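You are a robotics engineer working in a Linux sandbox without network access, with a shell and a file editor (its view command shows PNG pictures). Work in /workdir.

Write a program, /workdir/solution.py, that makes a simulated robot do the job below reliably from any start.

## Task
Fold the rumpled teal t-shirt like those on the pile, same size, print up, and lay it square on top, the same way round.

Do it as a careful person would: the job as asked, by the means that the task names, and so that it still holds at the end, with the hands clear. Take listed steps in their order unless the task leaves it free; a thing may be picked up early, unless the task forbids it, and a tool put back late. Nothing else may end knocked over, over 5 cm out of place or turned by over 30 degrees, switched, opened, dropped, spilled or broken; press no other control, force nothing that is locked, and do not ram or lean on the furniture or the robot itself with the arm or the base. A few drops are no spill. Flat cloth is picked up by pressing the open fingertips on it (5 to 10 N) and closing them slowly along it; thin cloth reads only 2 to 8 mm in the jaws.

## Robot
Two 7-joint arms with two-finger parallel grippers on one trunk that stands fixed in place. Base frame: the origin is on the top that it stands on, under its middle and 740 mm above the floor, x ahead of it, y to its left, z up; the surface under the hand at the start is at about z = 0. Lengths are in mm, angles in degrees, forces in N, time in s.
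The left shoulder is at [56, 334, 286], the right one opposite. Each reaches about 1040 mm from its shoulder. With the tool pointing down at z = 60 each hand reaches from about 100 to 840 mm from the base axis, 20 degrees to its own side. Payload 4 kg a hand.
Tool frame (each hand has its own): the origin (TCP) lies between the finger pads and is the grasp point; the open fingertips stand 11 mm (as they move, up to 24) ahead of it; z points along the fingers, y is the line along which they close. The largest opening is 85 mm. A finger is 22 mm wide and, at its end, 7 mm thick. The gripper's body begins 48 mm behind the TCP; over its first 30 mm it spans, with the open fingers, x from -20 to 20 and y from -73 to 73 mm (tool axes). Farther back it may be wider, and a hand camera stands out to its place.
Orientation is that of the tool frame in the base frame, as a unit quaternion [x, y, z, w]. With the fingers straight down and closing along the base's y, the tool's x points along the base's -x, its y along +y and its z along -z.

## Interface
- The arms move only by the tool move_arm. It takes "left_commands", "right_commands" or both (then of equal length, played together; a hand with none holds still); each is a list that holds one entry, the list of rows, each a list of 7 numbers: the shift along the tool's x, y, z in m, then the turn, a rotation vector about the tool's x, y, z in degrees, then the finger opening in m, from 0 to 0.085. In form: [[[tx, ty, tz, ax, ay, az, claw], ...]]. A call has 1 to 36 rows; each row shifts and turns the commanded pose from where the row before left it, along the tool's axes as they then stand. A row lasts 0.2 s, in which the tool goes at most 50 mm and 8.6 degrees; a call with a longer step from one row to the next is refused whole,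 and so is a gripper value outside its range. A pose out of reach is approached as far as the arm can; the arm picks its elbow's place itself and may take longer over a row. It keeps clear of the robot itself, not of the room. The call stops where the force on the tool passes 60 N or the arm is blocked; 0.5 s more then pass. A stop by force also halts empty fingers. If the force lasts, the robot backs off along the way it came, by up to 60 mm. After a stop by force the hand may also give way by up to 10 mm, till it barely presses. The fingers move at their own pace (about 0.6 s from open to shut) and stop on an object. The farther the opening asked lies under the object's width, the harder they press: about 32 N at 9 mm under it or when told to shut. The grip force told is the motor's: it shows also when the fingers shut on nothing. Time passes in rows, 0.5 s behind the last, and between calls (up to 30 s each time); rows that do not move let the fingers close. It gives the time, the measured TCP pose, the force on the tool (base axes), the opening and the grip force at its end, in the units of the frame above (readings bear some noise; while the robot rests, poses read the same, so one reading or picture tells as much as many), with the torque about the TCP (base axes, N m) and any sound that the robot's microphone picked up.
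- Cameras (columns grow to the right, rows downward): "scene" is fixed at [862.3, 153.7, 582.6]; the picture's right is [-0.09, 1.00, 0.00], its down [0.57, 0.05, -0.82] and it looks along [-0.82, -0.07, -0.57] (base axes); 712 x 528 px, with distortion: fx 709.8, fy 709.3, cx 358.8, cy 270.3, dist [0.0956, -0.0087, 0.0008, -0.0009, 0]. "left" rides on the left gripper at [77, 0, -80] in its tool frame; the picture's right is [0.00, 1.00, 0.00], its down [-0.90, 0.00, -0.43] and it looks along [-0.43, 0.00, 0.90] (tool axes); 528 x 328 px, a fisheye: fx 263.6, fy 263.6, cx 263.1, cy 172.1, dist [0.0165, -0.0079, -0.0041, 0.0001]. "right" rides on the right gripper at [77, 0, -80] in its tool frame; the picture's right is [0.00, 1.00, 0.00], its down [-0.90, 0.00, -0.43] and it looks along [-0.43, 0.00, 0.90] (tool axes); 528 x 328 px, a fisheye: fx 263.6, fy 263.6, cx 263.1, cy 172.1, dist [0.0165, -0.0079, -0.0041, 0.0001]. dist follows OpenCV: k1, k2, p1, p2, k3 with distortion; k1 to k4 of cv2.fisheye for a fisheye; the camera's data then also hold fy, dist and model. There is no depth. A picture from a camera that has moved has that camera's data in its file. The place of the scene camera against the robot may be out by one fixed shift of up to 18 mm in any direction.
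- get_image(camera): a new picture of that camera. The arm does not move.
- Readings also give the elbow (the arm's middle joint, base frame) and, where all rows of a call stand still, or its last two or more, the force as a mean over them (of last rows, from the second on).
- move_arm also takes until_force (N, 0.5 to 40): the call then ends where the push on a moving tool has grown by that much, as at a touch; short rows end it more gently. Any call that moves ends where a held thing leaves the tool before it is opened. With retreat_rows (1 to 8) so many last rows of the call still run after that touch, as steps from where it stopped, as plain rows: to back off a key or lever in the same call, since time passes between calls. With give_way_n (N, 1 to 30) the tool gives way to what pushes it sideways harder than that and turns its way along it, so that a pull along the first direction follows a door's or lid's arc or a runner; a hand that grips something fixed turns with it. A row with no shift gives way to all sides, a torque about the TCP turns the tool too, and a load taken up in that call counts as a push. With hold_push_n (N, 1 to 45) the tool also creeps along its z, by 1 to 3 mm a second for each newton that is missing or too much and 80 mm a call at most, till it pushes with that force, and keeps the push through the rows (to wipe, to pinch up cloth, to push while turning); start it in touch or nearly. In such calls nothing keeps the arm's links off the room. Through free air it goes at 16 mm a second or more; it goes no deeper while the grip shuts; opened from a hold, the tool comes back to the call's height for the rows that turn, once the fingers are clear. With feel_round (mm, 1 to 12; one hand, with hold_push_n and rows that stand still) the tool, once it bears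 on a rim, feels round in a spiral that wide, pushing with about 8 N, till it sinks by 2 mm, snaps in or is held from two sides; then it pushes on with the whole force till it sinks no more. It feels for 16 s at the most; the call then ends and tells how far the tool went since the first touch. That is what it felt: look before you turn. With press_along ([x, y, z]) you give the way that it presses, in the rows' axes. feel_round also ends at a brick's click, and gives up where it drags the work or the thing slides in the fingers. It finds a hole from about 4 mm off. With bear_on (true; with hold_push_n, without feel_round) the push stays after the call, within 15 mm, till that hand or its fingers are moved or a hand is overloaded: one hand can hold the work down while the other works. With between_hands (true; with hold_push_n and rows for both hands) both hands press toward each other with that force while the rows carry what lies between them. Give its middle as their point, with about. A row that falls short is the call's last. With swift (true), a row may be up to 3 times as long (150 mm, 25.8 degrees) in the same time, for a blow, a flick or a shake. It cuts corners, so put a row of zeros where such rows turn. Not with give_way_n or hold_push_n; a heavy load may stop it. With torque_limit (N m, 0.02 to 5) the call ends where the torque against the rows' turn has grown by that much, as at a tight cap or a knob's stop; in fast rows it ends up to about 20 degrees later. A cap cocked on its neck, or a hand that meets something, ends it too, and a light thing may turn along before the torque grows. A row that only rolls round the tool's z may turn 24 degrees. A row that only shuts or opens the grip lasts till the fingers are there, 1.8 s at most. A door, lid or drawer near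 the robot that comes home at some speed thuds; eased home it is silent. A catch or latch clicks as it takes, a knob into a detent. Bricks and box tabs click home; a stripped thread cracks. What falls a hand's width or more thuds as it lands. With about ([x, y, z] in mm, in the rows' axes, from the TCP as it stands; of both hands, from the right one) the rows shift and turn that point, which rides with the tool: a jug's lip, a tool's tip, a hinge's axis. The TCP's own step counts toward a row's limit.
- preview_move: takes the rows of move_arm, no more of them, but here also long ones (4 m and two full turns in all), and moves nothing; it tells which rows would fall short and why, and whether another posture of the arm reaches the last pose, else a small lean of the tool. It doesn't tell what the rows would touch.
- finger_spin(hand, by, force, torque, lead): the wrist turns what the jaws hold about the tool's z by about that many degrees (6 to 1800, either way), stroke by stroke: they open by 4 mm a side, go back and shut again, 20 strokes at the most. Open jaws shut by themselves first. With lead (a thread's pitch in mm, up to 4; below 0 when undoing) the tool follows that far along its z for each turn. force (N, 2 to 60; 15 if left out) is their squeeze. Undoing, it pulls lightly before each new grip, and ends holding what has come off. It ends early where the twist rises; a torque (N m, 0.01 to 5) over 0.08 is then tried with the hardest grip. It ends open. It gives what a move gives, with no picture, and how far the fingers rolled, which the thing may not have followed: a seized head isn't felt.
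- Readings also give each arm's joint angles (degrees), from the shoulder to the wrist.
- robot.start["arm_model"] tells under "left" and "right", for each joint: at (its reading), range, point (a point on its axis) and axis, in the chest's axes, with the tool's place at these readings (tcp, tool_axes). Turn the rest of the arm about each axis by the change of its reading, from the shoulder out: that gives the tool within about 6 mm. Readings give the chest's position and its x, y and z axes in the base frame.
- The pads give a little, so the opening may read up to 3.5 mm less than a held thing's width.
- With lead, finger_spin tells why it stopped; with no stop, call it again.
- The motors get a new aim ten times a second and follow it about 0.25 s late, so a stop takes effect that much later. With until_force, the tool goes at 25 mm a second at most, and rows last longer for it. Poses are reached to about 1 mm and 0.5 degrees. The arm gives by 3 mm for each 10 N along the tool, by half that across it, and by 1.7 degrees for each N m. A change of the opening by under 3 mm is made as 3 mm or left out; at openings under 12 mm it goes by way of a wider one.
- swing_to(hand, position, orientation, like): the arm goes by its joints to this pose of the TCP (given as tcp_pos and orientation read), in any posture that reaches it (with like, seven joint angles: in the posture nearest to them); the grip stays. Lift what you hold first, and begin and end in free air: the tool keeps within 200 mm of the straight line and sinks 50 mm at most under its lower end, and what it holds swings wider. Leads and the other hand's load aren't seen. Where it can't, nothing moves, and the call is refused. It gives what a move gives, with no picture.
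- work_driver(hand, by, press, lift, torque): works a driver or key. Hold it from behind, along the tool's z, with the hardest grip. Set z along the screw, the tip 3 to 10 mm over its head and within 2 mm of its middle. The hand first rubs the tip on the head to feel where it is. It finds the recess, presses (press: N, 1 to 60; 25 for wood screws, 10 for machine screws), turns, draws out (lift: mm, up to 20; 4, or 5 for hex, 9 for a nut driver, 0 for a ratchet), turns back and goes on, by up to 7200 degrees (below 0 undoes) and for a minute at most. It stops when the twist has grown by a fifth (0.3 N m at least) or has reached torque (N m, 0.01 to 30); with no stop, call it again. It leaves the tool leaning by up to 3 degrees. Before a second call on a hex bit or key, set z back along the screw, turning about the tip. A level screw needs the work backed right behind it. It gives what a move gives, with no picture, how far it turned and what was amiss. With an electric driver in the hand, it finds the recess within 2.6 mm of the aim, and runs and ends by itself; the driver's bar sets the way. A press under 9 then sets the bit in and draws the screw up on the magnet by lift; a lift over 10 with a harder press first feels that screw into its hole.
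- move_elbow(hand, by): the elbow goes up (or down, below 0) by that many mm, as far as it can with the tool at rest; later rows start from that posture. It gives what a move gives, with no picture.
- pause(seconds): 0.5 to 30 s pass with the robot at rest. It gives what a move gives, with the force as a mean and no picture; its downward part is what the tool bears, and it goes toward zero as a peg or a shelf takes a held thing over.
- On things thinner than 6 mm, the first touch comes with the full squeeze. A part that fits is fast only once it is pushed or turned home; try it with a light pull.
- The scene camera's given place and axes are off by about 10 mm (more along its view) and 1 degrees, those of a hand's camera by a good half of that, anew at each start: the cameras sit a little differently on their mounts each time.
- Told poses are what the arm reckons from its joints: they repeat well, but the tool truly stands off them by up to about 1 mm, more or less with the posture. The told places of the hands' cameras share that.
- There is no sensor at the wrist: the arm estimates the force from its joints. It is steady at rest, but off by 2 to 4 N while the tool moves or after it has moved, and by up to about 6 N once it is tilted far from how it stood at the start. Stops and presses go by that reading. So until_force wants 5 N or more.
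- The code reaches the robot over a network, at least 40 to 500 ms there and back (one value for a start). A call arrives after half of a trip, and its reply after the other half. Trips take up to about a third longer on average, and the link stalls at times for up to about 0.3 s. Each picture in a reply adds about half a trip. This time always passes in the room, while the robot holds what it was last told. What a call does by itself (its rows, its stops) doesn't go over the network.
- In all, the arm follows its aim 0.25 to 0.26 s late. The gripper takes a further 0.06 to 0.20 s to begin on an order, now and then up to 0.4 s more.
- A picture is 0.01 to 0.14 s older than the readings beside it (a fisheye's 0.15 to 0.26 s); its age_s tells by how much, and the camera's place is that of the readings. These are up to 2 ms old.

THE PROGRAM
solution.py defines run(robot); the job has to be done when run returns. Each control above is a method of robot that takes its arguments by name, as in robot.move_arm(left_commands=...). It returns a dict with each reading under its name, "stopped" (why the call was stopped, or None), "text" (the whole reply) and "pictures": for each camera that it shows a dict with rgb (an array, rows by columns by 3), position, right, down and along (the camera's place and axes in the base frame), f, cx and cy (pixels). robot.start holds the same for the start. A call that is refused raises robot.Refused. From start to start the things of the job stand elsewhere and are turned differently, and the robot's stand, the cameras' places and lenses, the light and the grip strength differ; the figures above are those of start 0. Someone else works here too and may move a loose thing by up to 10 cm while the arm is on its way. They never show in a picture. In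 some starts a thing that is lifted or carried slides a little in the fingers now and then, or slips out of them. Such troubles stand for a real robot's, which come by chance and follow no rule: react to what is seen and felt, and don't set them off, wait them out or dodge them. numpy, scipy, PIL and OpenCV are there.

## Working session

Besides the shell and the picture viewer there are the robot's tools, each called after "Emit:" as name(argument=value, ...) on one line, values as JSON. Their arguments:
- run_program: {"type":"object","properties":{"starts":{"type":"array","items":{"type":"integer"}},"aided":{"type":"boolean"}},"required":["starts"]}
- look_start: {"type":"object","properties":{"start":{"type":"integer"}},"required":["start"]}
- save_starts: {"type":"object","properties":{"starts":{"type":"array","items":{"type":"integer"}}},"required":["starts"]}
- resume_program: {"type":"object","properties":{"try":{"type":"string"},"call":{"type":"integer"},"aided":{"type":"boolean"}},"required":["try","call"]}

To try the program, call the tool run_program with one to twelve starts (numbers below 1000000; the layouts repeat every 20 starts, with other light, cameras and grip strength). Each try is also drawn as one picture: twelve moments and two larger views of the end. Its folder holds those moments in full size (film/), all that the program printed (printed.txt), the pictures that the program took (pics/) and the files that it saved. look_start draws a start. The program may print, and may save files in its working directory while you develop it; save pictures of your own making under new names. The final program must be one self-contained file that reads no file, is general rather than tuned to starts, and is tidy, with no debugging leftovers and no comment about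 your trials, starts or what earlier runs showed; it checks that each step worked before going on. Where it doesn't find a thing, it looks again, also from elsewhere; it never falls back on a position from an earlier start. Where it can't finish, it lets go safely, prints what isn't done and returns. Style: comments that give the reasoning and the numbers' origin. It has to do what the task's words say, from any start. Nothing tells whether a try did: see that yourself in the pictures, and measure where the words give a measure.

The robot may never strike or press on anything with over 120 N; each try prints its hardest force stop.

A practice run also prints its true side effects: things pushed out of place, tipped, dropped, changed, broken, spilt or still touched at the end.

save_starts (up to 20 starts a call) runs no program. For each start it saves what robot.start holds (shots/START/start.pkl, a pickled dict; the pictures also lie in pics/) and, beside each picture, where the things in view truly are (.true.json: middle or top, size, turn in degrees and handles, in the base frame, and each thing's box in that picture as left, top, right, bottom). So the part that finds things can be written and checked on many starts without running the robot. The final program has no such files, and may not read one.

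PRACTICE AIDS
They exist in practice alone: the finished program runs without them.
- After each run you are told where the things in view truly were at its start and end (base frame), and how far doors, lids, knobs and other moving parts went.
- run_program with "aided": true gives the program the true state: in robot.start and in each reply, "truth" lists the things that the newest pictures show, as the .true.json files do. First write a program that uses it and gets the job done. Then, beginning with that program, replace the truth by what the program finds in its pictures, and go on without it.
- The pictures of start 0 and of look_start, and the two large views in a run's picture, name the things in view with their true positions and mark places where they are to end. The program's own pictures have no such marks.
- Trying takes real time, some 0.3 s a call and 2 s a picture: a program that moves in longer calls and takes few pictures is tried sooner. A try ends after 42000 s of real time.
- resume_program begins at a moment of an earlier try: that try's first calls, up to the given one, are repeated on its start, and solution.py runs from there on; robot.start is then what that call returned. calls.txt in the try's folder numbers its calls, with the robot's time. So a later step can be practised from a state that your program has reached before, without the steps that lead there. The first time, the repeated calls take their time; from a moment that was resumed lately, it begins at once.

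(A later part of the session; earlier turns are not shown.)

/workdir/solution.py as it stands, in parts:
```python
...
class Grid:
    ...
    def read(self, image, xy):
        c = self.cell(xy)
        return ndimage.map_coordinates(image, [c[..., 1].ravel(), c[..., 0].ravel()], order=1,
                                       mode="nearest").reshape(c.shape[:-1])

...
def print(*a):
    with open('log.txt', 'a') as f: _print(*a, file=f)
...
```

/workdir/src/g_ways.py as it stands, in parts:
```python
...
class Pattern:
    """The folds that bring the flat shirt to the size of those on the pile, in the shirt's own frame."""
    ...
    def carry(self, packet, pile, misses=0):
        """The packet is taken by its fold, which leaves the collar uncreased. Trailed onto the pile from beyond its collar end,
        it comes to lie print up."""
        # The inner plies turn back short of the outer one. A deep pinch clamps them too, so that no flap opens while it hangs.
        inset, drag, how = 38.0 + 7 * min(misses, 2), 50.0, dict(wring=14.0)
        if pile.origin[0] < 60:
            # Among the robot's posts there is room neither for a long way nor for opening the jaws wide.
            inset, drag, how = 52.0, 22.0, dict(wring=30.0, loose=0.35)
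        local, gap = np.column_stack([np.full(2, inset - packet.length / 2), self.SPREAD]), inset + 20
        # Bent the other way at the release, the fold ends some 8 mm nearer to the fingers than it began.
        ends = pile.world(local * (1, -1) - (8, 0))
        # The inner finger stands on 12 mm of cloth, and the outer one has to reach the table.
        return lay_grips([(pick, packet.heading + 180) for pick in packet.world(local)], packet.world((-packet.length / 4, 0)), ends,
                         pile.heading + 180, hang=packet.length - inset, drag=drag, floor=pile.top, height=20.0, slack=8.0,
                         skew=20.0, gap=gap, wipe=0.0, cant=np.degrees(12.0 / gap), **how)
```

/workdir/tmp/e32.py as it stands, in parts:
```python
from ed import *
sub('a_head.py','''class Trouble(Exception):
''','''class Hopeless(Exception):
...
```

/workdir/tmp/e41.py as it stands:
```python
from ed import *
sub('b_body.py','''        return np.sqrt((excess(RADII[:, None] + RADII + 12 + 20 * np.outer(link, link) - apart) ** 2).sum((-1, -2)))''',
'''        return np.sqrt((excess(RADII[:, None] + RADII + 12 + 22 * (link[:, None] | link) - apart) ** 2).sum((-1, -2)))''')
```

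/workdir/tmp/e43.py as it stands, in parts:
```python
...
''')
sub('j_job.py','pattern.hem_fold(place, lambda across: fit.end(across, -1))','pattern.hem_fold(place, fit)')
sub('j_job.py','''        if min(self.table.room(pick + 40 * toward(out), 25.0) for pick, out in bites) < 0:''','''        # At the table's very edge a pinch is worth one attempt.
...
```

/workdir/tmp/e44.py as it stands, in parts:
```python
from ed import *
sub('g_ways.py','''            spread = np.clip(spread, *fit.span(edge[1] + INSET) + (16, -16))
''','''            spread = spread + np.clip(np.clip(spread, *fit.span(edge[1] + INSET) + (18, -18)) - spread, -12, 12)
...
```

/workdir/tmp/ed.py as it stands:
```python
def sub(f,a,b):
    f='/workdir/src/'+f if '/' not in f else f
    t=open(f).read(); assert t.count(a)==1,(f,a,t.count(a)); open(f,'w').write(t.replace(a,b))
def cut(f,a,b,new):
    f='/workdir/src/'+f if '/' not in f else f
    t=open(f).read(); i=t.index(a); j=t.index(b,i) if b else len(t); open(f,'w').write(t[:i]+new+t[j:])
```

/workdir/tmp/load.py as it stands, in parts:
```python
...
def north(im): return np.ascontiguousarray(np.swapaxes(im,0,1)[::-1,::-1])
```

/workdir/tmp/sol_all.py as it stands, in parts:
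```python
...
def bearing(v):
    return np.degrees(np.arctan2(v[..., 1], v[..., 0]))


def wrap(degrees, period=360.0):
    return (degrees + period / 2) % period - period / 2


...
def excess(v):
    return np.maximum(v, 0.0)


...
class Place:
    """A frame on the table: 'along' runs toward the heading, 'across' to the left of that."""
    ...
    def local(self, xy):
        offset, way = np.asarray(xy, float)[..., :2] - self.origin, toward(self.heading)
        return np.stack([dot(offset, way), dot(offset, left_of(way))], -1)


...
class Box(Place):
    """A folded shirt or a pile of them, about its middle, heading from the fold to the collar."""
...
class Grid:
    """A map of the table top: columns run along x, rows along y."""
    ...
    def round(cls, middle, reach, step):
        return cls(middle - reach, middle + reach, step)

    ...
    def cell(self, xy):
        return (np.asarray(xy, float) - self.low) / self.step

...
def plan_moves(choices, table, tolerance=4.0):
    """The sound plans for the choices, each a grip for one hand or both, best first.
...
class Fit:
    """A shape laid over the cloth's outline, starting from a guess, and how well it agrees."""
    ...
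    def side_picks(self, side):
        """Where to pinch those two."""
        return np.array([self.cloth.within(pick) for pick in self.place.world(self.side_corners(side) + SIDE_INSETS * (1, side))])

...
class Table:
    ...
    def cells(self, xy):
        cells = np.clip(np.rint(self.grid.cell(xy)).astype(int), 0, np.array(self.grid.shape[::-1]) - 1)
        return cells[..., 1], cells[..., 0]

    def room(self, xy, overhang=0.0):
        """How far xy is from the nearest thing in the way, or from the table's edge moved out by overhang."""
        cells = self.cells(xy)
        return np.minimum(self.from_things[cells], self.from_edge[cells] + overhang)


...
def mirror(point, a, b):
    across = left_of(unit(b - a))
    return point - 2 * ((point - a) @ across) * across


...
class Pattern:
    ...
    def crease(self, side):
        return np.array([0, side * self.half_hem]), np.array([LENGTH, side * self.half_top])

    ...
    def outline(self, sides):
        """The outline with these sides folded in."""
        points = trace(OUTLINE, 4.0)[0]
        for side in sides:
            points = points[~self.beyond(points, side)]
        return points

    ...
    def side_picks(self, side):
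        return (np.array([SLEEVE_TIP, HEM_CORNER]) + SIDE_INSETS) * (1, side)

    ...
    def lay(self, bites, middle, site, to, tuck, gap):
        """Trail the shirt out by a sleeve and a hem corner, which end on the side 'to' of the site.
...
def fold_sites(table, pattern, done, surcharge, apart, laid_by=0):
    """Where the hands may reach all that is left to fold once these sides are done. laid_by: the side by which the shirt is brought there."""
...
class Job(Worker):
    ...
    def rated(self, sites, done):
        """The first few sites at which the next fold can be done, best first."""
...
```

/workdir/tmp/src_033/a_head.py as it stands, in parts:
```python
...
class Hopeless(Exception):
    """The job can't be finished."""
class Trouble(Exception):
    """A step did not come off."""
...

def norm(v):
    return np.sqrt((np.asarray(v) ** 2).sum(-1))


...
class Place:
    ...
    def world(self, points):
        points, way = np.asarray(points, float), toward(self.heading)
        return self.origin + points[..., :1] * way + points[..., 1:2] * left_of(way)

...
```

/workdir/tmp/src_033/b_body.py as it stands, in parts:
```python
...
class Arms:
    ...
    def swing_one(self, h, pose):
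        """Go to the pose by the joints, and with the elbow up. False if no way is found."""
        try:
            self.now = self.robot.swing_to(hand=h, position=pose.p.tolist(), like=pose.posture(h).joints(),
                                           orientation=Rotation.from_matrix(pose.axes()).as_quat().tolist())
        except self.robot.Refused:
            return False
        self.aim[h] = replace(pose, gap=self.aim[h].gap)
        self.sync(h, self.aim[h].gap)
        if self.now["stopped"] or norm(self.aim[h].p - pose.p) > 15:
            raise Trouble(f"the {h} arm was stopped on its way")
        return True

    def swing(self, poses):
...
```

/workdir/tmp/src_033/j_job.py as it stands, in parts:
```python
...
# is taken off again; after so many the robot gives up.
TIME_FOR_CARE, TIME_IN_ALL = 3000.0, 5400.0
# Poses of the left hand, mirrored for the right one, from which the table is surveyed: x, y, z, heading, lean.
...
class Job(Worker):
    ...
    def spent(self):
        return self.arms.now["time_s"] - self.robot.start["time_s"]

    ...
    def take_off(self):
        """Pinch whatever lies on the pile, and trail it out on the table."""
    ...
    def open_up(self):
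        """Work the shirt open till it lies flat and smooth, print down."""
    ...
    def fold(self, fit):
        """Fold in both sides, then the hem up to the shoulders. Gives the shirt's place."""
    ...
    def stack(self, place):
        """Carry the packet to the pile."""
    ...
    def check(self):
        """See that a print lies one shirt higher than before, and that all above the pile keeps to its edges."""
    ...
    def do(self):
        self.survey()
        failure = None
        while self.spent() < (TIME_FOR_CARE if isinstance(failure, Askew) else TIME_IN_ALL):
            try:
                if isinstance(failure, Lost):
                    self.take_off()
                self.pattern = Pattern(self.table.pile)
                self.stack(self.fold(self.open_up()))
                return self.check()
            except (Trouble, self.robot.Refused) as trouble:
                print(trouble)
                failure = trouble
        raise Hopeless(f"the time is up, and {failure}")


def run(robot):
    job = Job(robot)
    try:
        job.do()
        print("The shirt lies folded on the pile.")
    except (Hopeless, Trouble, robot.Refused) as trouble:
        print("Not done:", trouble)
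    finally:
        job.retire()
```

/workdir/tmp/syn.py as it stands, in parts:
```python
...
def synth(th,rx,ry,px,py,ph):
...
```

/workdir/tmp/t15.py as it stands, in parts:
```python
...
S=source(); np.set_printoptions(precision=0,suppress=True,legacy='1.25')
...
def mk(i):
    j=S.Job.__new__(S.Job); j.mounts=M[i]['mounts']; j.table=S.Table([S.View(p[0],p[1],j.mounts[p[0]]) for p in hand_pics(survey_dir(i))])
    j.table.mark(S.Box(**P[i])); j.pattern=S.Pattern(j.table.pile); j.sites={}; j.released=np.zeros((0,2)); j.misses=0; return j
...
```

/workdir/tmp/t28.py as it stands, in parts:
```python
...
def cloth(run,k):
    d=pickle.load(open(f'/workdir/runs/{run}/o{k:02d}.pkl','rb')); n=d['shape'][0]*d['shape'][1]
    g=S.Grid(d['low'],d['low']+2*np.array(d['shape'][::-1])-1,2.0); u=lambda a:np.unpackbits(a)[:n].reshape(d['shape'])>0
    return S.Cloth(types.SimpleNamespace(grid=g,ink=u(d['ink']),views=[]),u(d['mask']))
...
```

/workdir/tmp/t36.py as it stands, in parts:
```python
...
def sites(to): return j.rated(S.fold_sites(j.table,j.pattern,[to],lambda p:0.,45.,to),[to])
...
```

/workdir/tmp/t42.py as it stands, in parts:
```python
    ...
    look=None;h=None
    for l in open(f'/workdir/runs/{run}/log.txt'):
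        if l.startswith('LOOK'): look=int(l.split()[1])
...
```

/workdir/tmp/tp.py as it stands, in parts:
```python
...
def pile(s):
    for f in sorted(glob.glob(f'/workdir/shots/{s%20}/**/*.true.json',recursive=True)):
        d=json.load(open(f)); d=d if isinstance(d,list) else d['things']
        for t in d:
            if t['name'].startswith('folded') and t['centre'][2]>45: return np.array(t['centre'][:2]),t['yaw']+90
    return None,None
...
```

```bash
cd /workdir && export OMP_NUM_THREADS=1 && (nohup python tmp/syn.py go > tmp/syn.out 2>&1 &) ; sleep 20; cd tmp && cat > e45.py <<'E'
from ed import *
sub('b_body.py','''        if self.now["stopped"] or norm(self.aim[h].p - pose.p) > 15:
            raise Trouble(f"the {h} arm was stopped on its way")
        return True
''','''        # An arm that halts before the robot's own body has touched nothing, and may find another way from there.
        if self.now["stopped"] and "robot's body" not in self.now["text"]:
            raise Trouble(f"the {h} arm was stopped on its way")
        return norm(self.aim[h].p - pose.p) < 15
''')
sub('g_ways.py','''        inset, drag, how = 38.0 + 7 * min(misses, 2), 50.0, dict(wring=14.0)
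''','''        # Bent the other way at the release and stroked out, the fold ends some 8 mm nearer to the fingers than it began.
        inset, drag, shift, how = 38.0 + 7 * min(misses, 2), 50.0, 8.0, dict(wring=14.0)
''')
sub('g_ways.py','''inset, drag, how = 52.0, 22.0, dict(wring=30.0, loose=0.35)''','''inset, drag, shift, how = 52.0, 22.0, 3.0, dict(wring=30.0, loose=0.35)''')
sub('g_ways.py','''        # Bent the other way at the release, the fold ends some 8 mm nearer to the fingers than it began.
        ends = pile.world(local * (1, -1) - (8, 0))
''','''        ends = pile.world(local * (1, -1) - (shift, 0))
''')
cut('j_job.py','''        failure = None
''','''

def run(robot)''','''        failure = None
        for _ in range(40):
            if self.spent() > (TIME_FOR_CARE if isinstance(failure, Askew) else TIME_IN_ALL):
                break
            try:
                if isinstance(failure, (Lost, Askew)):
                    self.take_off()
                self.pattern = Pattern(self.table.pile)
                self.stack(self.fold(self.open_up()))
                return self.check()
            except (Trouble, self.robot.Refused, *GARBLED) as trouble:
                print(trouble)
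                failure = trouble
        raise Hopeless(f"there is no time for another go, and {failure}")
''')
sub('a_head.py','''def norm(v):''','''# What the arithmetic raises on an outline that is too odd to be measured.
GARBLED = (ValueError, IndexError, cv2.error, spatial.QhullError)


def norm(v):''')
sub('j_job.py','''    except (Hopeless, Trouble, robot.Refused) as trouble:''','''    except (Hopeless, Trouble, robot.Refused, *GARBLED) as trouble:''')
sub('j_job.py','3000.0, 5400.0','3000.0, 7200.0')
E
python e45.py; cat > fin.sh <<'E'
# the final program: the sources without the debugging lines
cd /workdir; cat src/[a-y]_*.py | grep -vE "^ *print\('|self\.final = " > solution.py; python -m pyflakes solution.py 2>/dev/null; python -c "import ast;ast.parse(open('solution.py').read())"; wc -l solution.py; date
E
bash fin.sh; python -c "import scipy; print(scipy.__version__); from scipy import spatial; spatial.QhullError"; sleep 400; cat syn.out
```

```text
1642 solution.py
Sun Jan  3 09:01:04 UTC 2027
1.16.1
73
(45, -250, 8, 223, -97, 113) pile [409. 260.] h158 | T819/4 | T779/4 | spread 539 lane 163 t137
(45, -200, 8, 312, -153, 105) pile [476. 248.] h150 | T711/4 | 569/7 | spread 522 lane 42 t100
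(45, -150, 8, 229, -78, 71) pile [329. 207.] h116 | T1024/12 | T896/14 | spread 210 lane 139 t107
(45, -100, 8, 312, -129, 111) pile [388. 194.] h156 | T1302/7 | T1291/19 | spread 767 lane 176 t111
(45, -50, 8, 268, -114, 73) pile [311. 139.] h118 | T761/5 | T808/10 | spread 414 lane 176 t107
(45, -250, 57, 320, -72, 77) pile [494. 312.] h122 | 653/7 | 400/5 | spread 172 lane 24 t88
```

```bash
sleep 570; cat /workdir/tmp/syn.out | tail -n +8
```

```text
(45, -200, 57, 226, -78, 75) pile [397. 206.] h120 | T998/9 | T832/5 | spread 264 lane 115 t118
(45, -150, 57, 332, -133, 87) pile [475. 206.] h132 | 785/9 | 908/11 | spread 394 lane 36 t75
(45, -100, 57, 257, -69, 113) pile [342. 163.] h158 | T723/4 | T1037/38 | spread 303 lane 176 t96
(45, -50, 57, 263, -140, 73) pile [361.  82.] h118 | T697/4 | T646/8 | spread 352 lane 60 t132
(45, -250, 105, 225, -144, 98) pile [512. 160.] h143 | 668/7 | 561/9 | spread 362 lane 24 t86
(45, -200, 105, 271, -71, 71) pile [457. 209.] h116 | 837/5 | 603/3 | spread 367 lane 31 t80
(45, -150, 105, 293, -108, 109) pile [464. 163.] h154 | 851/10 | 828/7 | spread 444 lane 39 t75
(45, -100, 105, 335, -132, 83) pile [475. 140.] h128 | 888/10 | 976/8 | spread 533 lane 35 t82
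(45, -50, 105, 267, -101, 91) pile [370.  78.] h136 | T727/5 | T747/14 | spread 201 lane 75 t116
(90, -300, 150, 242, -110, 113) pile [260. 542.] h-157 | 274/9 | 312/17 | spread 18 lane 13 t71
(90, -250, 150, 234, -181, 91) pile [331. 484.] h-179 | 307/11 | 293/14 | spread 18 lane 13 t72
(90, -200, 150, 287, -152, 81) pile [302. 487.] h171 | 313/9 | 290/13 | spread 18 lane 13 t71
(90, -150, 150, 272, -110, 97) pile [260. 422.] h-173 | 684/50 | 349/21 | spread 18 lane 15 t67
(90, -100, 150, 269, -155, 67) pile [305. 369.] h157 | 560/12 | 273/9 | spread 21 lane 24 t69
(90, -50, 150, 274, -125, 78) pile [275. 324.] h168 | 554/14 | 325/14 | spread 58 lane 26 t66
(90, 0, 150, 290, -125, 64) pile [275. 290.] h154 | 624/21 | 325/18 | spread 72 lane 26 t71
```

```bash
sleep 575; echo
```

```text
(no output)
```

```bash
sleep 575; echo
```

```text
(no output)
```

```bash
sleep 500; cat /workdir/tmp/syn.out | tail -n +8 | sed 's/ t[0-9]*$//'; pgrep -f syn.py | wc -l
```

```text
(45, -200, 57, 226, -78, 75) pile [397. 206.] h120 | T998/9 | T832/5 | spread 264 lane 115
(45, -150, 57, 332, -133, 87) pile [475. 206.] h132 | 785/9 | 908/11 | spread 394 lane 36
(45, -100, 57, 257, -69, 113) pile [342. 163.] h158 | T723/4 | T1037/38 | spread 303 lane 176
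(45, -50, 57, 263, -140, 73) pile [361.  82.] h118 | T697/4 | T646/8 | spread 352 lane 60
(45, -250, 105, 225, -144, 98) pile [512. 160.] h143 | 668/7 | 561/9 | spread 362 lane 24
(45, -200, 105, 271, -71, 71) pile [457. 209.] h116 | 837/5 | 603/3 | spread 367 lane 31
(45, -150, 105, 293, -108, 109) pile [464. 163.] h154 | 851/10 | 828/7 | spread 444 lane 39
(45, -100, 105, 335, -132, 83) pile [475. 140.] h128 | 888/10 | 976/8 | spread 533 lane 35
(45, -50, 105, 267, -101, 91) pile [370.  78.] h136 | T727/5 | T747/14 | spread 201 lane 75
(90, -300, 150, 242, -110, 113) pile [260. 542.] h-157 | 274/9 | 312/17 | spread 18 lane 13
(90, -250, 150, 234, -181, 91) pile [331. 484.] h-179 | 307/11 | 293/14 | spread 18 lane 13
(90, -200, 150, 287, -152, 81) pile [302. 487.] h171 | 313/9 | 290/13 | spread 18 lane 13
(90, -150, 150, 272, -110, 97) pile [260. 422.] h-173 | 684/50 | 349/21 | spread 18 lane 15
(90, -100, 150, 269, -155, 67) pile [305. 369.] h157 | 560/12 | 273/9 | spread 21 lane 24
(90, -50, 150, 274, -125, 78) pile [275. 324.] h168 | 554/14 | 325/14 | spread 58 lane 26
(90, 0, 150, 290, -125, 64) pile [275. 290.] h154 | 624/21 | 325/18 | spread 72 lane 26
(90, 50, 150, 277, -158, 82) pile [308. 227.] h172 | 516/7 | 326/7 | spread 72 lane 29
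(90, 100, 150, 282, -123, 74) pile [273. 182.] h164 | 532/10 | 465/17 | spread 72 lane 33
(90, 150, 150, 297, -173, 85) pile [323. 147.] h175 | 505/13 | 536/17 | spread 72 lane 34
(90, 200, 150, 292, -62, 103) pile [212.  92.] h-167 | 599/16 | 887/51 | spread 72 lane 36
(90, 250, 150, 291, -180, 99) pile [330.  41.] h-171 | T761/50 | 879/51 | spread 93 lane 46
(90, 300, 150, 238, -175, 84) pile [325. -62.] h174 | T912/51 | 644/15 | spread 244 lane 69
(90, -300, 198, 232, -79, 102) pile [277. 532.] h-168 | 121/8 | 150/13 | spread 11 lane 10
(90, -250, 198, 266, -120, 72) pile [318. 516.] h162 | 125/8 | 137/9 | spread 11 lane 10
(90, -200, 198, 263, -80, 90) pile [278. 463.] h-180 | 130/8 | 137/8 | spread 11 lane 10
(90, -150, 198, 343, -101, 62) pile [299. 493.] h152 | 162/8 | 128/8 | spread 11 lane 11
(90, -100, 198, 255, -106, 72) pile [304. 355.] h162 | 298/10 | 129/6 | spread 15 lane 19
(90, -50, 198, 239, -165, 114) pile [363. 289.] h-156 | 275/5 | 111/5 | spread 15 lane 24
(90, 0, 198, 325, -94, 64) pile [292. 325.] h154 | 317/13 | 142/8 | spread 15 lane 21
(90, 50, 198, 342, -120, 80) pile [318. 292.] h170 | 291/5 | 118/5 | spread 15 lane 23
(90, 100, 198, 253, -170, 62) pile [368. 153.] h152 | 422/12 | 276/9 | spread 39 lane 30
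(90, 150, 198, 292, -78, 116) pile [276. 142.] h-154 | 558/51 | 581/32 | spread 17 lane 31
(90, 200, 198, 279, -153, 102) pile [351.  79.] h-168 | 616/19 | 700/31 | spread 68 lane 40
(90, 250, 198, 352, -169, 65) pile [367. 102.] h155 | 671/51 | 551/14 | spread 68 lane 35
(90, -300, 245, 220, -77, 108) pile [322. 520.] h-162 | 44/4 | 61/6 | spread 3 lane 10
(90, -250, 245, 284, -63, 83) pile [308. 534.] h173 | 47/4 | 71/8 | spread 3 lane 10
(90, -200, 245, 228, -89, 91) pile [334. 428.] h-179 | 83/3 | 43/3 | spread 3 lane 13
(90, -150, 245, 248, -68, 117) pile [313. 398.] h-153 | 72/4 | 40/3 | spread 3 lane 15
(90, -100, 245, 303, -71, 97) pile [316. 403.] h-173 | 99/3 | 39/3 | spread 3 lane 15
(90, -50, 245, 314, -136, 71) pile [381. 364.] h161 | 146/6 | 36/2 | spread 7 lane 16
(135, 100, 8, 278, -61, 82) pile [-77. 175.] h-143 | 502/50 | 514/50 | spread 29 lane 23
(135, 350, 8, 250, -181, 77) pile [204.  63.] h-148 | 308/15 | 270/4 | spread 85 lane 32
(135, 400, 8, 221, -185, 110) pile [263.  10.] h-115 | 339/18 | 362/19 | spread 85 lane 38
(135, 450, 8, 273, -77, 94) pile [185. -65.] h-131 | 395/10 | 389/11 | spread 112 lane 36
(135, 250, 57, 224, -167, 66) pile [177. 140.] h-159 | 187/5 | 167/5 | spread 21 lane 25
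(135, 300, 57, 283, -150, 90) pile [158. 134.] h-135 | 201/6 | 241/9 | spread 21 lane 24
(135, 350, 57, 269, -185, 112) pile [228. 114.] h-113 | 197/9 | 211/8 | spread 21 lane 27
(135, 400, 57, 319, -184, 69) pile [228. 113.] h-156 | 226/8 | 189/2 | spread 21 lane 27
(135, 450, 57, 290, -155, 118) pile [263.  37.] h-107 | 331/18 | 313/12 | spread 35 lane 34
(135, -50, 105, 344, -149, 106) pile [-99. 458.] h-119 | 208/30 | 408/50 | spread 10 lane 16
(135, 250, 105, 247, -156, 96) pile [187. 182.] h-129 | 147/6 | 147/7 | spread 9 lane 21
(135, 300, 105, 286, -150, 85) pile [190. 170.] h-140 | 134/3 | 130/5 | spread 9 lane 21
(135, 350, 105, 224, -113, 99) pile [243.  65.] h-126 | 194/5 | 233/5 | spread 22 lane 28
(135, 400, 105, 265, -137, 65) pile [267.  76.] h-160 | 163/5 | 212/3 | spread 13 lane 32
(135, 450, 105, 243, -125, 95) pile [309.  16.] h-130 | 291/5 | 308/5 | spread 59 lane 36
0
```

```bash
cd /workdir && export OMP_NUM_THREADS=1 && cat > tmp/t47.py <<'E'
import sys; sys.path.insert(0,'/workdir/tmp')
from syn import *
_rp=S.rank_places; MODE=[0]
def rp(table,needs,*a):
    if MODE[0] and len(needs[0][0])>20:
        p=needs[0][0]; needs=[(p,8,20+S.excess(p[:,0]-335)),(np.array([(80,0),(195,0),(310,0)]),100,np.array([20,20,90]))]+needs[2:]
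    return _rp(table,needs,*a)
S.rank_places=rp
C=[15,(45,-250,8,223,-97,113),(45,-150,8,229,-78,71),(45,-100,8,312,-129,111),(45,-50,8,268,-114,73),(45,-200,57,226,-78,75),(45,-100,57,257,-69,113),(45,-50,105,267,-101,91)]
def one(c):
    j=mk(c) if c==15 else synth(*c); T=j.table; out=f'{c}'; g=T.grid; im=np.dstack([(T.room(g.xy)>0)*120]*3).astype(np.uint8)
    for mode in (0,1):
        MODE[0]=mode; out+=f'\n   mode {mode}'
        for to in (1,-1):
            ss=j.rated(S.fold_sites(T,j.pattern,[],lambda p:0.,45.,to),[])
            out+=' | '+(f'{ss[0][0]:.0f}/{j.sites[(*ss[0][1].origin,ss[0][1].heading)]:.0f} {ss[0][1].origin} h{ss[0][1].heading:.0f} edge {T.from_edge[T.cells(ss[0][1].world(S.OUTLINE))].min():.0f}' if ss else 'none')
            if ss and mode: cv2.polylines(im,[g.cell(ss[0][1].world(S.OUTLINE)).astype(np.int32)],True,(0,255,0) if to>0 else (0,128,255),1)
    return out,north(im[170:520,190:470])
if __name__=='__main__':
    R=Pool(2).map(one,C,1); print('\n'.join(r[0] for r in R)); ims=[r[1] for r in R]
    cv2.imwrite('/workdir/tmp/a.png',np.vstack([np.hstack(ims[r:r+4]) for r in (0,4)]))
E
timeout 575 python tmp/t47.py
```

```text
15
   mode 0 | 1472/52 [412. 448.] h306 edge -41 | 1230/53 [396. 448.] h306 edge -29
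   mode 1 | 809/50 [396. 256.] h48 edge -87 | 916/50 [396. 256.] h48 edge -87
(45, -250, 8, 223, -97, 113)
   mode 0 | 1410/25 [ 172. -176.] h84 edge -9 | 1236/60 [124. 192.] h300 edge -14
   mode 1 | 1410/25 [ 172. -176.] h84 edge -9 | 1026/56 [156. 112.] h318 edge -96
(45, -150, 8, 229, -78, 71)
   mode 0 | 1828/58 [396. 464.] h318 edge -25 | 1586/55 [444. 496.] h306 edge -31
   mode 1 | 1099/54 [396. 336.] h42 edge -93 | 1284/56 [444. 288.] h48 edge -93
(45, -100, 8, 312, -129, 111)
   mode 0 | 1891/58 [  76. -224.] h60 edge -14 | 1775/57 [ 60. 176.] h294 edge 28
   mode 1 | 1891/58 [  76. -224.] h60 edge -14 | 1134/16 [124.  64.] h318 edge -108
(45, -50, 8, 268, -114, 73)
   mode 0 | 2607/101 [460. 592.] h228 edge -3 | 2413/51 [188.  80.] h30 edge -40
   mode 1 | 1462/57 [380. 240.] h48 edge -114 | 1560/52 [412. 400.] h306 edge -77
(45, -200, 57, 226, -78, 75)
   mode 0 | 1327/25 [  92. -240.] h60 edge 12 | 1578/59 [348.  16.] h210 edge 12
   mode 1 | 1219/54 [460. 336.] h42 edge -88 | 402/3 [140.  32.] h318 edge -93
(45, -100, 57, 257, -69, 113)
   mode 0 | 1798/57 [444. 432.] h306 edge -28 | 1661/57 [444. 432.] h306 edge -28
   mode 1 | 1278/68 [396. 272.] h48 edge -98 | 1016/52 [ 76. -32.] h318 edge -93
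(45, -50, 105, 267, -101, 91)
   mode 0 | 1808/62 [636. 176.] h144 edge -23 | 1801/51 [ 60. -48.] h318 edge -45
   mode 1 | 1015/50 [396. 208.] h48 edge -102 | 813/56 [108. -64.] h318 edge -90
```

View /workdir/tmp/a.png

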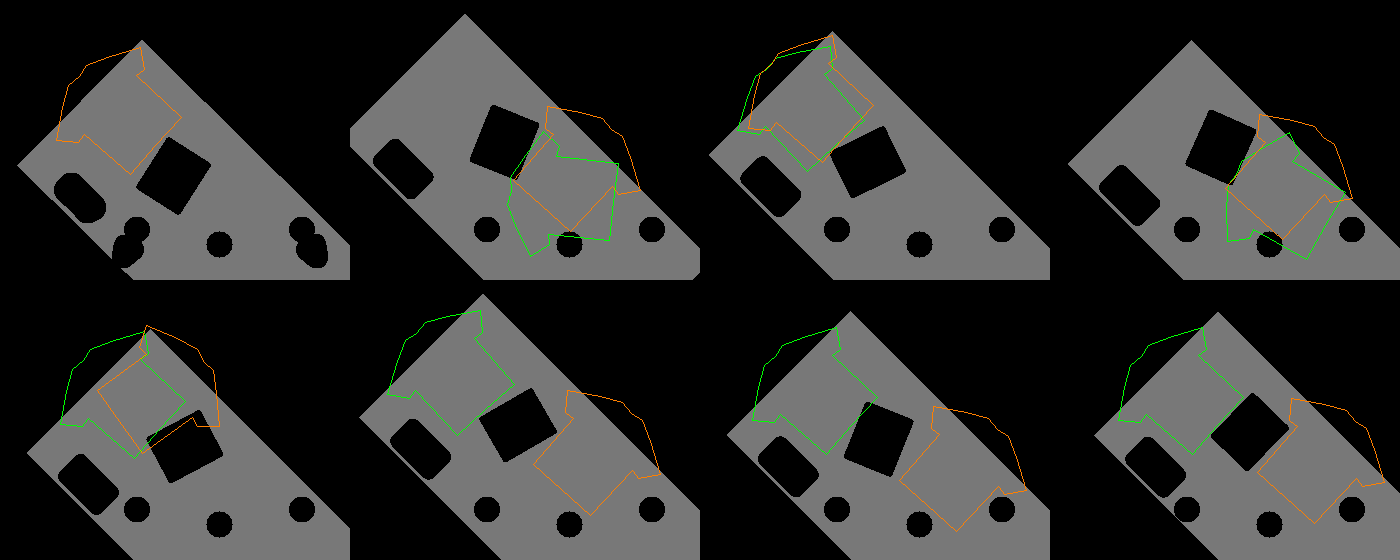

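```bash
cd /workdir && export OMP_NUM_THREADS=1 && cat > tmp/t48.py <<'E'
# tucked lays in the shirt's own frame, with the fitted outline
import sys,re,glob; sys.path.insert(0,'/workdir/tmp')
from t28 import *
P=S.Pattern(S.Box(np.zeros(2),0,223.,185.,56.)); ims=[]
for run in sys.argv[2:]:
    look=0; last=''
    for l in open(f'/workdir/runs/{run}/log.txt'):
        if l.startswith('LOOK'): look=int(l.split()[1])
        if l.startswith('HANDLE'): last=l.split()[1]
        m=re.match(r'fit (\d+) Place\(origin=array\(\[ *(\S+), +(\S+?) *\]\), heading=(\S+)\) stray (\S+) missing (\S+) (\[\[[^\[]*\]\]) ',l)
        if m and last in sys.argv[1].split(',') and int(m[1])>500:
            pl=S.Place(np.array([float(m[2]),float(m[3])]),float(m[4])); c=cloth(run,look); side=max((1,-1),key=lambda s:S.Fit(c,P.outline([s]),pl).score)
            im=north(cv2.imread(f'/workdir/runs/{run}/o{look:02d}.png')); g=S.Grid.round(c.middle,330,1.5); g0=S.Grid((-30,-280 if side>0 else -140),(460,140 if side>0 else 280),2.0)
            u=g.cell(pl.world(g0.xy)).astype(np.float32); k=cv2.remap(im,u[...,0],u[...,1],1)
            cv2.polylines(k,[g0.cell(P.outline([side])).astype(np.int32)],True,(0,0,255),1); k=north(k)
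            cv2.putText(k,f'{run[1:3]}/{run[9:]}:{look} m{float(m[6]):.0f} h{pl.heading:.0f}',(2,12),0,0.42,(255,255,255),1); ims.append(k)
while len(ims)%9: ims.append(ims[0]*0)
cv2.imwrite('/workdir/tmp/a.png',np.vstack([np.hstack(ims[r:r+9]) for r in range(0,len(ims),9)]))
E
python tmp/t48.py lay_flat 028_start75 028_start95 028_start115 033_start95 033_start115
```

```text
(no output)
```

View /workdir/tmp/a.png

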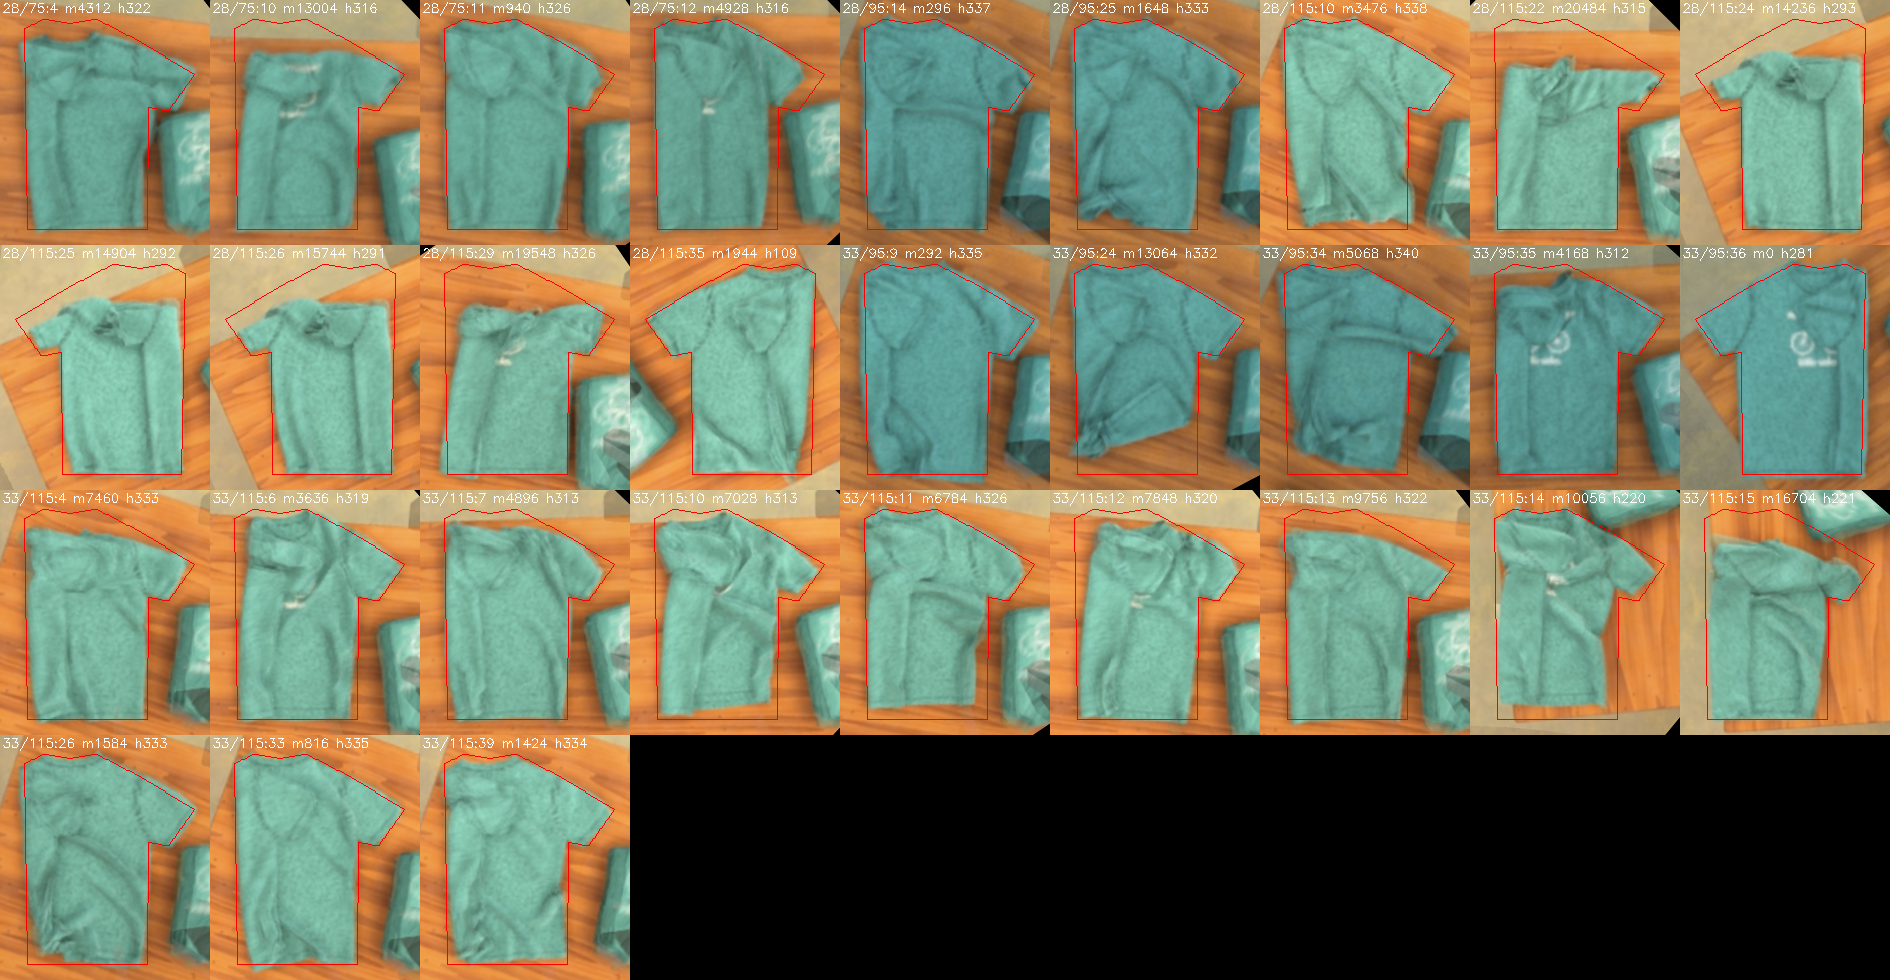

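```bash
cd /workdir && export OMP_NUM_THREADS=1 && cat > tmp/t49.py <<'E'
import sys,re,glob,ast; sys.path.insert(0,'/workdir/tmp')
from t28 import *
np.set_printoptions(linewidth=220)
def one(a):
    run,k=a; j=mk(15); L=open(f'/workdir/runs/{run}/log.txt').read().split('\n'); i=[n for n,l in enumerate(L) if l.startswith(f'LOOK {k-1} ')][0]
    H=next(l for l in L[i:] if l.startswith('HANDLE')); d=ast.literal_eval(H[H.index('{'):]); F=next(l for l in L[i:] if l.startswith('fit'))
    m=re.match(r'fit (-?\d+) Place\(origin=array\(\[ *(\S+), +(\S+?) *\]\), heading=(\S+)\)',F); pl=S.Place(np.array([float(m[2]),float(m[3])]),float(m[4])); c=cloth(run,k-1)
    picks=np.array([v[0] for v in d.values()]); ends=np.array([v[1][:2] for v in d.values()]); side=int(np.sign(pl.local(picks)[:,1].mean())); P=j.pattern
    best=None
    for to in (1,-1):
        loc=np.array([S.mirror(p,*P.crease(to)) for p in P.side_picks(to)]); h=S.bearing(ends[0]-ends[1])-S.bearing(loc[0]-loc[1]); s=S.Place(np.zeros(2),h); s.origin=ends[0]-s.world(loc[0])
        room=j.table.room(s.world(P.outline([to])),20).min()
        if best is None or room>best[0]: best=(room,to,s)
    _,to,site=best; bites=[(p,pl.heading+90*side) for p in picks]
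    ps=S.plan_moves(P.lay(bites,c.middle,site,to,True,32.),j.table,8.)
    if not ps: return f'{run}:{k} none'
    p=ps[0]; o=f'{run[1:3]}/{run[9:]}:{k} side{side} to{to} from h{pl.heading:.0f} site {site.origin} h{site.heading%360:.0f} cost {p.cost:.0f} ({H.split()[4]})'
    for h,name in zip(p.grips,('sleeve','hem')):
        g=p.grips[h]; sk=np.array([w.heading for w in p.ways[h]])-g.out-90*p.turns[h]; ln=np.array([S.Place(np.zeros(2),o_).local(w.lean) for w,o_ in zip(p.ways[h],g.out)])
        o+=f'\n    {name} {h[0]} turn {g.out[-1]-g.out[0]:.0f} out-travel {S.wrap(g.out[-1]-site.heading-90*to):.0f} skew {sk[[0,4,7,10,13,-1]]} lean {ln[0]}{ln[7]}{ln[10]}{ln[-1]}'
    return o
A=[('033_start95',24),('033_start95',34),('033_start115',26),('028_start95',25),('033_start115',33),('028_start95',14),('033_start115',4),('033_start115',7),('033_start115',11),('033_start115',13),('028_start75',11),('028_start75',4)]
print('\n'.join(Pool(2).map(one,A,1)))
E
python tmp/t49.py
```

```text
multiprocessing.pool.RemoteTraceback: 
"""
Traceback (most recent call last):
  File "/workdir/tmp/t49.py", line 7, in one
    m=re.match(r'fit (-?\d+) Place\(origin=array\(\[ *(\S+), +(\S+?) *\]\), heading=(\S+)\)',F); pl=S.Place(np.array([float(m[2]),float(m[3])]),float(m[4])); c=cloth(run,k-1)
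                                                                                                                            ~^^^
TypeError: 'NoneType' object is not subscriptable
"""

The above exception was the direct cause of the following exception:

Traceback (most recent call last):
  File "/workdir/tmp/t49.py", line 23, in <module>
    print('\n'.join(Pool(2).map(one,A,1)))
                    ~~~~~~~~~~~^^^^^^^^^
TypeError: 'NoneType' object is not subscriptable
```

```bash
cd /workdir && export OMP_NUM_THREADS=1 && python - <<'E'
t=open('tmp/t49.py').read()
t=t.replace(r'''array\(\[ *(\S+), +(\S+?) *\]\)''',r'''array\(\[ *(\S+?) *, +(\S+?) *\]\)''')
open('tmp/t49.py','w').write(t)
E
python tmp/t49.py 2>&1 | tail -40
```

```text
33/95:24 side1 to1 from h354 site [317. 498.] h336 cost 12 (12.1)
    sleeve l turn -37 out-travel -19 skew [-4. -2. -0.  0.  0.  0.] lean [ -1. -10.][  5. -11.][12. -8.][ 2. -6.]
    hem r turn -37 out-travel -19 skew [-45. -16.  -7.  -2.  -0.  -0.] lean [24. 18.][32. 20.][41. 19.][30. 17.]
33/95:34 side1 to1 from h358 site [317. 498.] h336 cost 13 (11.2)
    sleeve l turn -45 out-travel -24 skew [ 0. -1. -2. -3. -4. -3.] lean [-0.  4.][ 8. -2.][18.  0.][ 3. -3.]
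    hem r turn -45 out-travel -24 skew [-46. -22.  -8.   4.  11.  10.] lean [23. 17.][31. 26.][39. 22.][28. 20.]
33/115:26 side1 to1 from h353 site [315. 495.] h336 cost 11 (10.9)
    sleeve l turn -38 out-travel -21 skew [-0. -0. -0.  0.  0.  0.] lean [-0. -9.][  5. -13.][ 6. -7.][ 3. -2.]
    hem r turn -38 out-travel -21 skew [-39.  -6.  -2.  -1.  -0.  -0.] lean [23. 22.][29. 24.][37. 25.][28. 19.]
28/95:25 side1 to1 from h360 site [317. 498.] h336 cost 14 (13.8)
    sleeve l turn -46 out-travel -22 skew [-2. -2. -1. -0. -0.  0.] lean [-0. -8.][10. -6.][15. -7.][ 6. -4.]
    hem r turn -46 out-travel -22 skew [-48. -38. -17.  -5.  -0.  -0.] lean [25. 17.][30. 23.][39. 22.][29. 19.]
33/115:33 side-1 to1 from h79 site [315. 495.] h336 cost 4 (4.7)
    sleeve l turn -81 out-travel -158 skew [-0. -0. -0. -0. -0. -0.] lean [0. 2.][-5. 16.][-6. 14.][-2.  5.]
    hem r turn -81 out-travel -158 skew [-0. -2. -2. -2. -1. -0.] lean [0. 5.][-34.  12.][-44.   8.][-34.   4.]
28/95:14 side1 to1 from h1 site [317. 498.] h336 cost 17 (14.2)
    sleeve l turn -48 out-travel -23 skew [ 0.  5. 10. 13. 14. 11.] lean [-0. -9.][14. -8.][ 13. -11.][ -3. -13.]
    hem r turn -48 out-travel -23 skew [-50. -39. -13.  18.  39.  36.] lean [27. 17.][32. 24.][39. 22.][29. 18.]
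33/115:4 side-1 to1 from h77 site [315. 495.] h336 cost 4 (3.9)
    sleeve l turn -83 out-travel -162 skew [ 0.  0.  0. -0. -0.  0.] lean [0. 1.][-8. 25.][-9. 18.][ 0. -5.]
    hem r turn -83 out-travel -162 skew [-0. -3. -2. -1.  0.  1.] lean [0. 4.][-35.  10.][-43.  10.][-34.   2.]
33/115:7 side-1 to1 from h319 site [395. 463.] h318 cost 4 (4.6)
    sleeve r turn 20 out-travel -159 skew [-1. -2. -3. -4. -4. -3.] lean [-0. -0.][-51.   7.][-48.  16.][-12.   7.]
    hem l turn 20 out-travel -159 skew [0. 0. 0. 0. 0. 0.] lean [ 0. -7.][-1. -4.][-0. -3.][-0. -1.]
033_start115:11 none
033_start115:13 none
028_start75:11 none
028_start75:4 none
```

```bash
cd /workdir && wc -l solution.py src/*.py && cat tmp/fin.sh && ls runs 2>/dev/null | tail -5; ls
```

```text
  1642 solution.py
   104 src/a_head.py
   217 src/b_body.py
   163 src/c_views.py
   121 src/d_plan.py
    38 src/dev.py
   166 src/e_shirt.py
   138 src/e_sight.py
   117 src/f_hands.py
   189 src/g_ways.py
    86 src/h_sites.py
   347 src/j_job.py
  3328 total
# the final program: the sources without the debugging lines
cd /workdir; cat src/[a-y]_*.py | grep -vE "^ *print\('|self\.final = " > solution.py; python -m pyflakes solution.py 2>/dev/null; python -c "import ast;ast.parse(open('solution.py').read())"; wc -l solution.py; date
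033_start66
033_start67
033_start78
033_start95
033_start98
dev
old
pics
runs
shots
solution.py
src
start0
tmp
```

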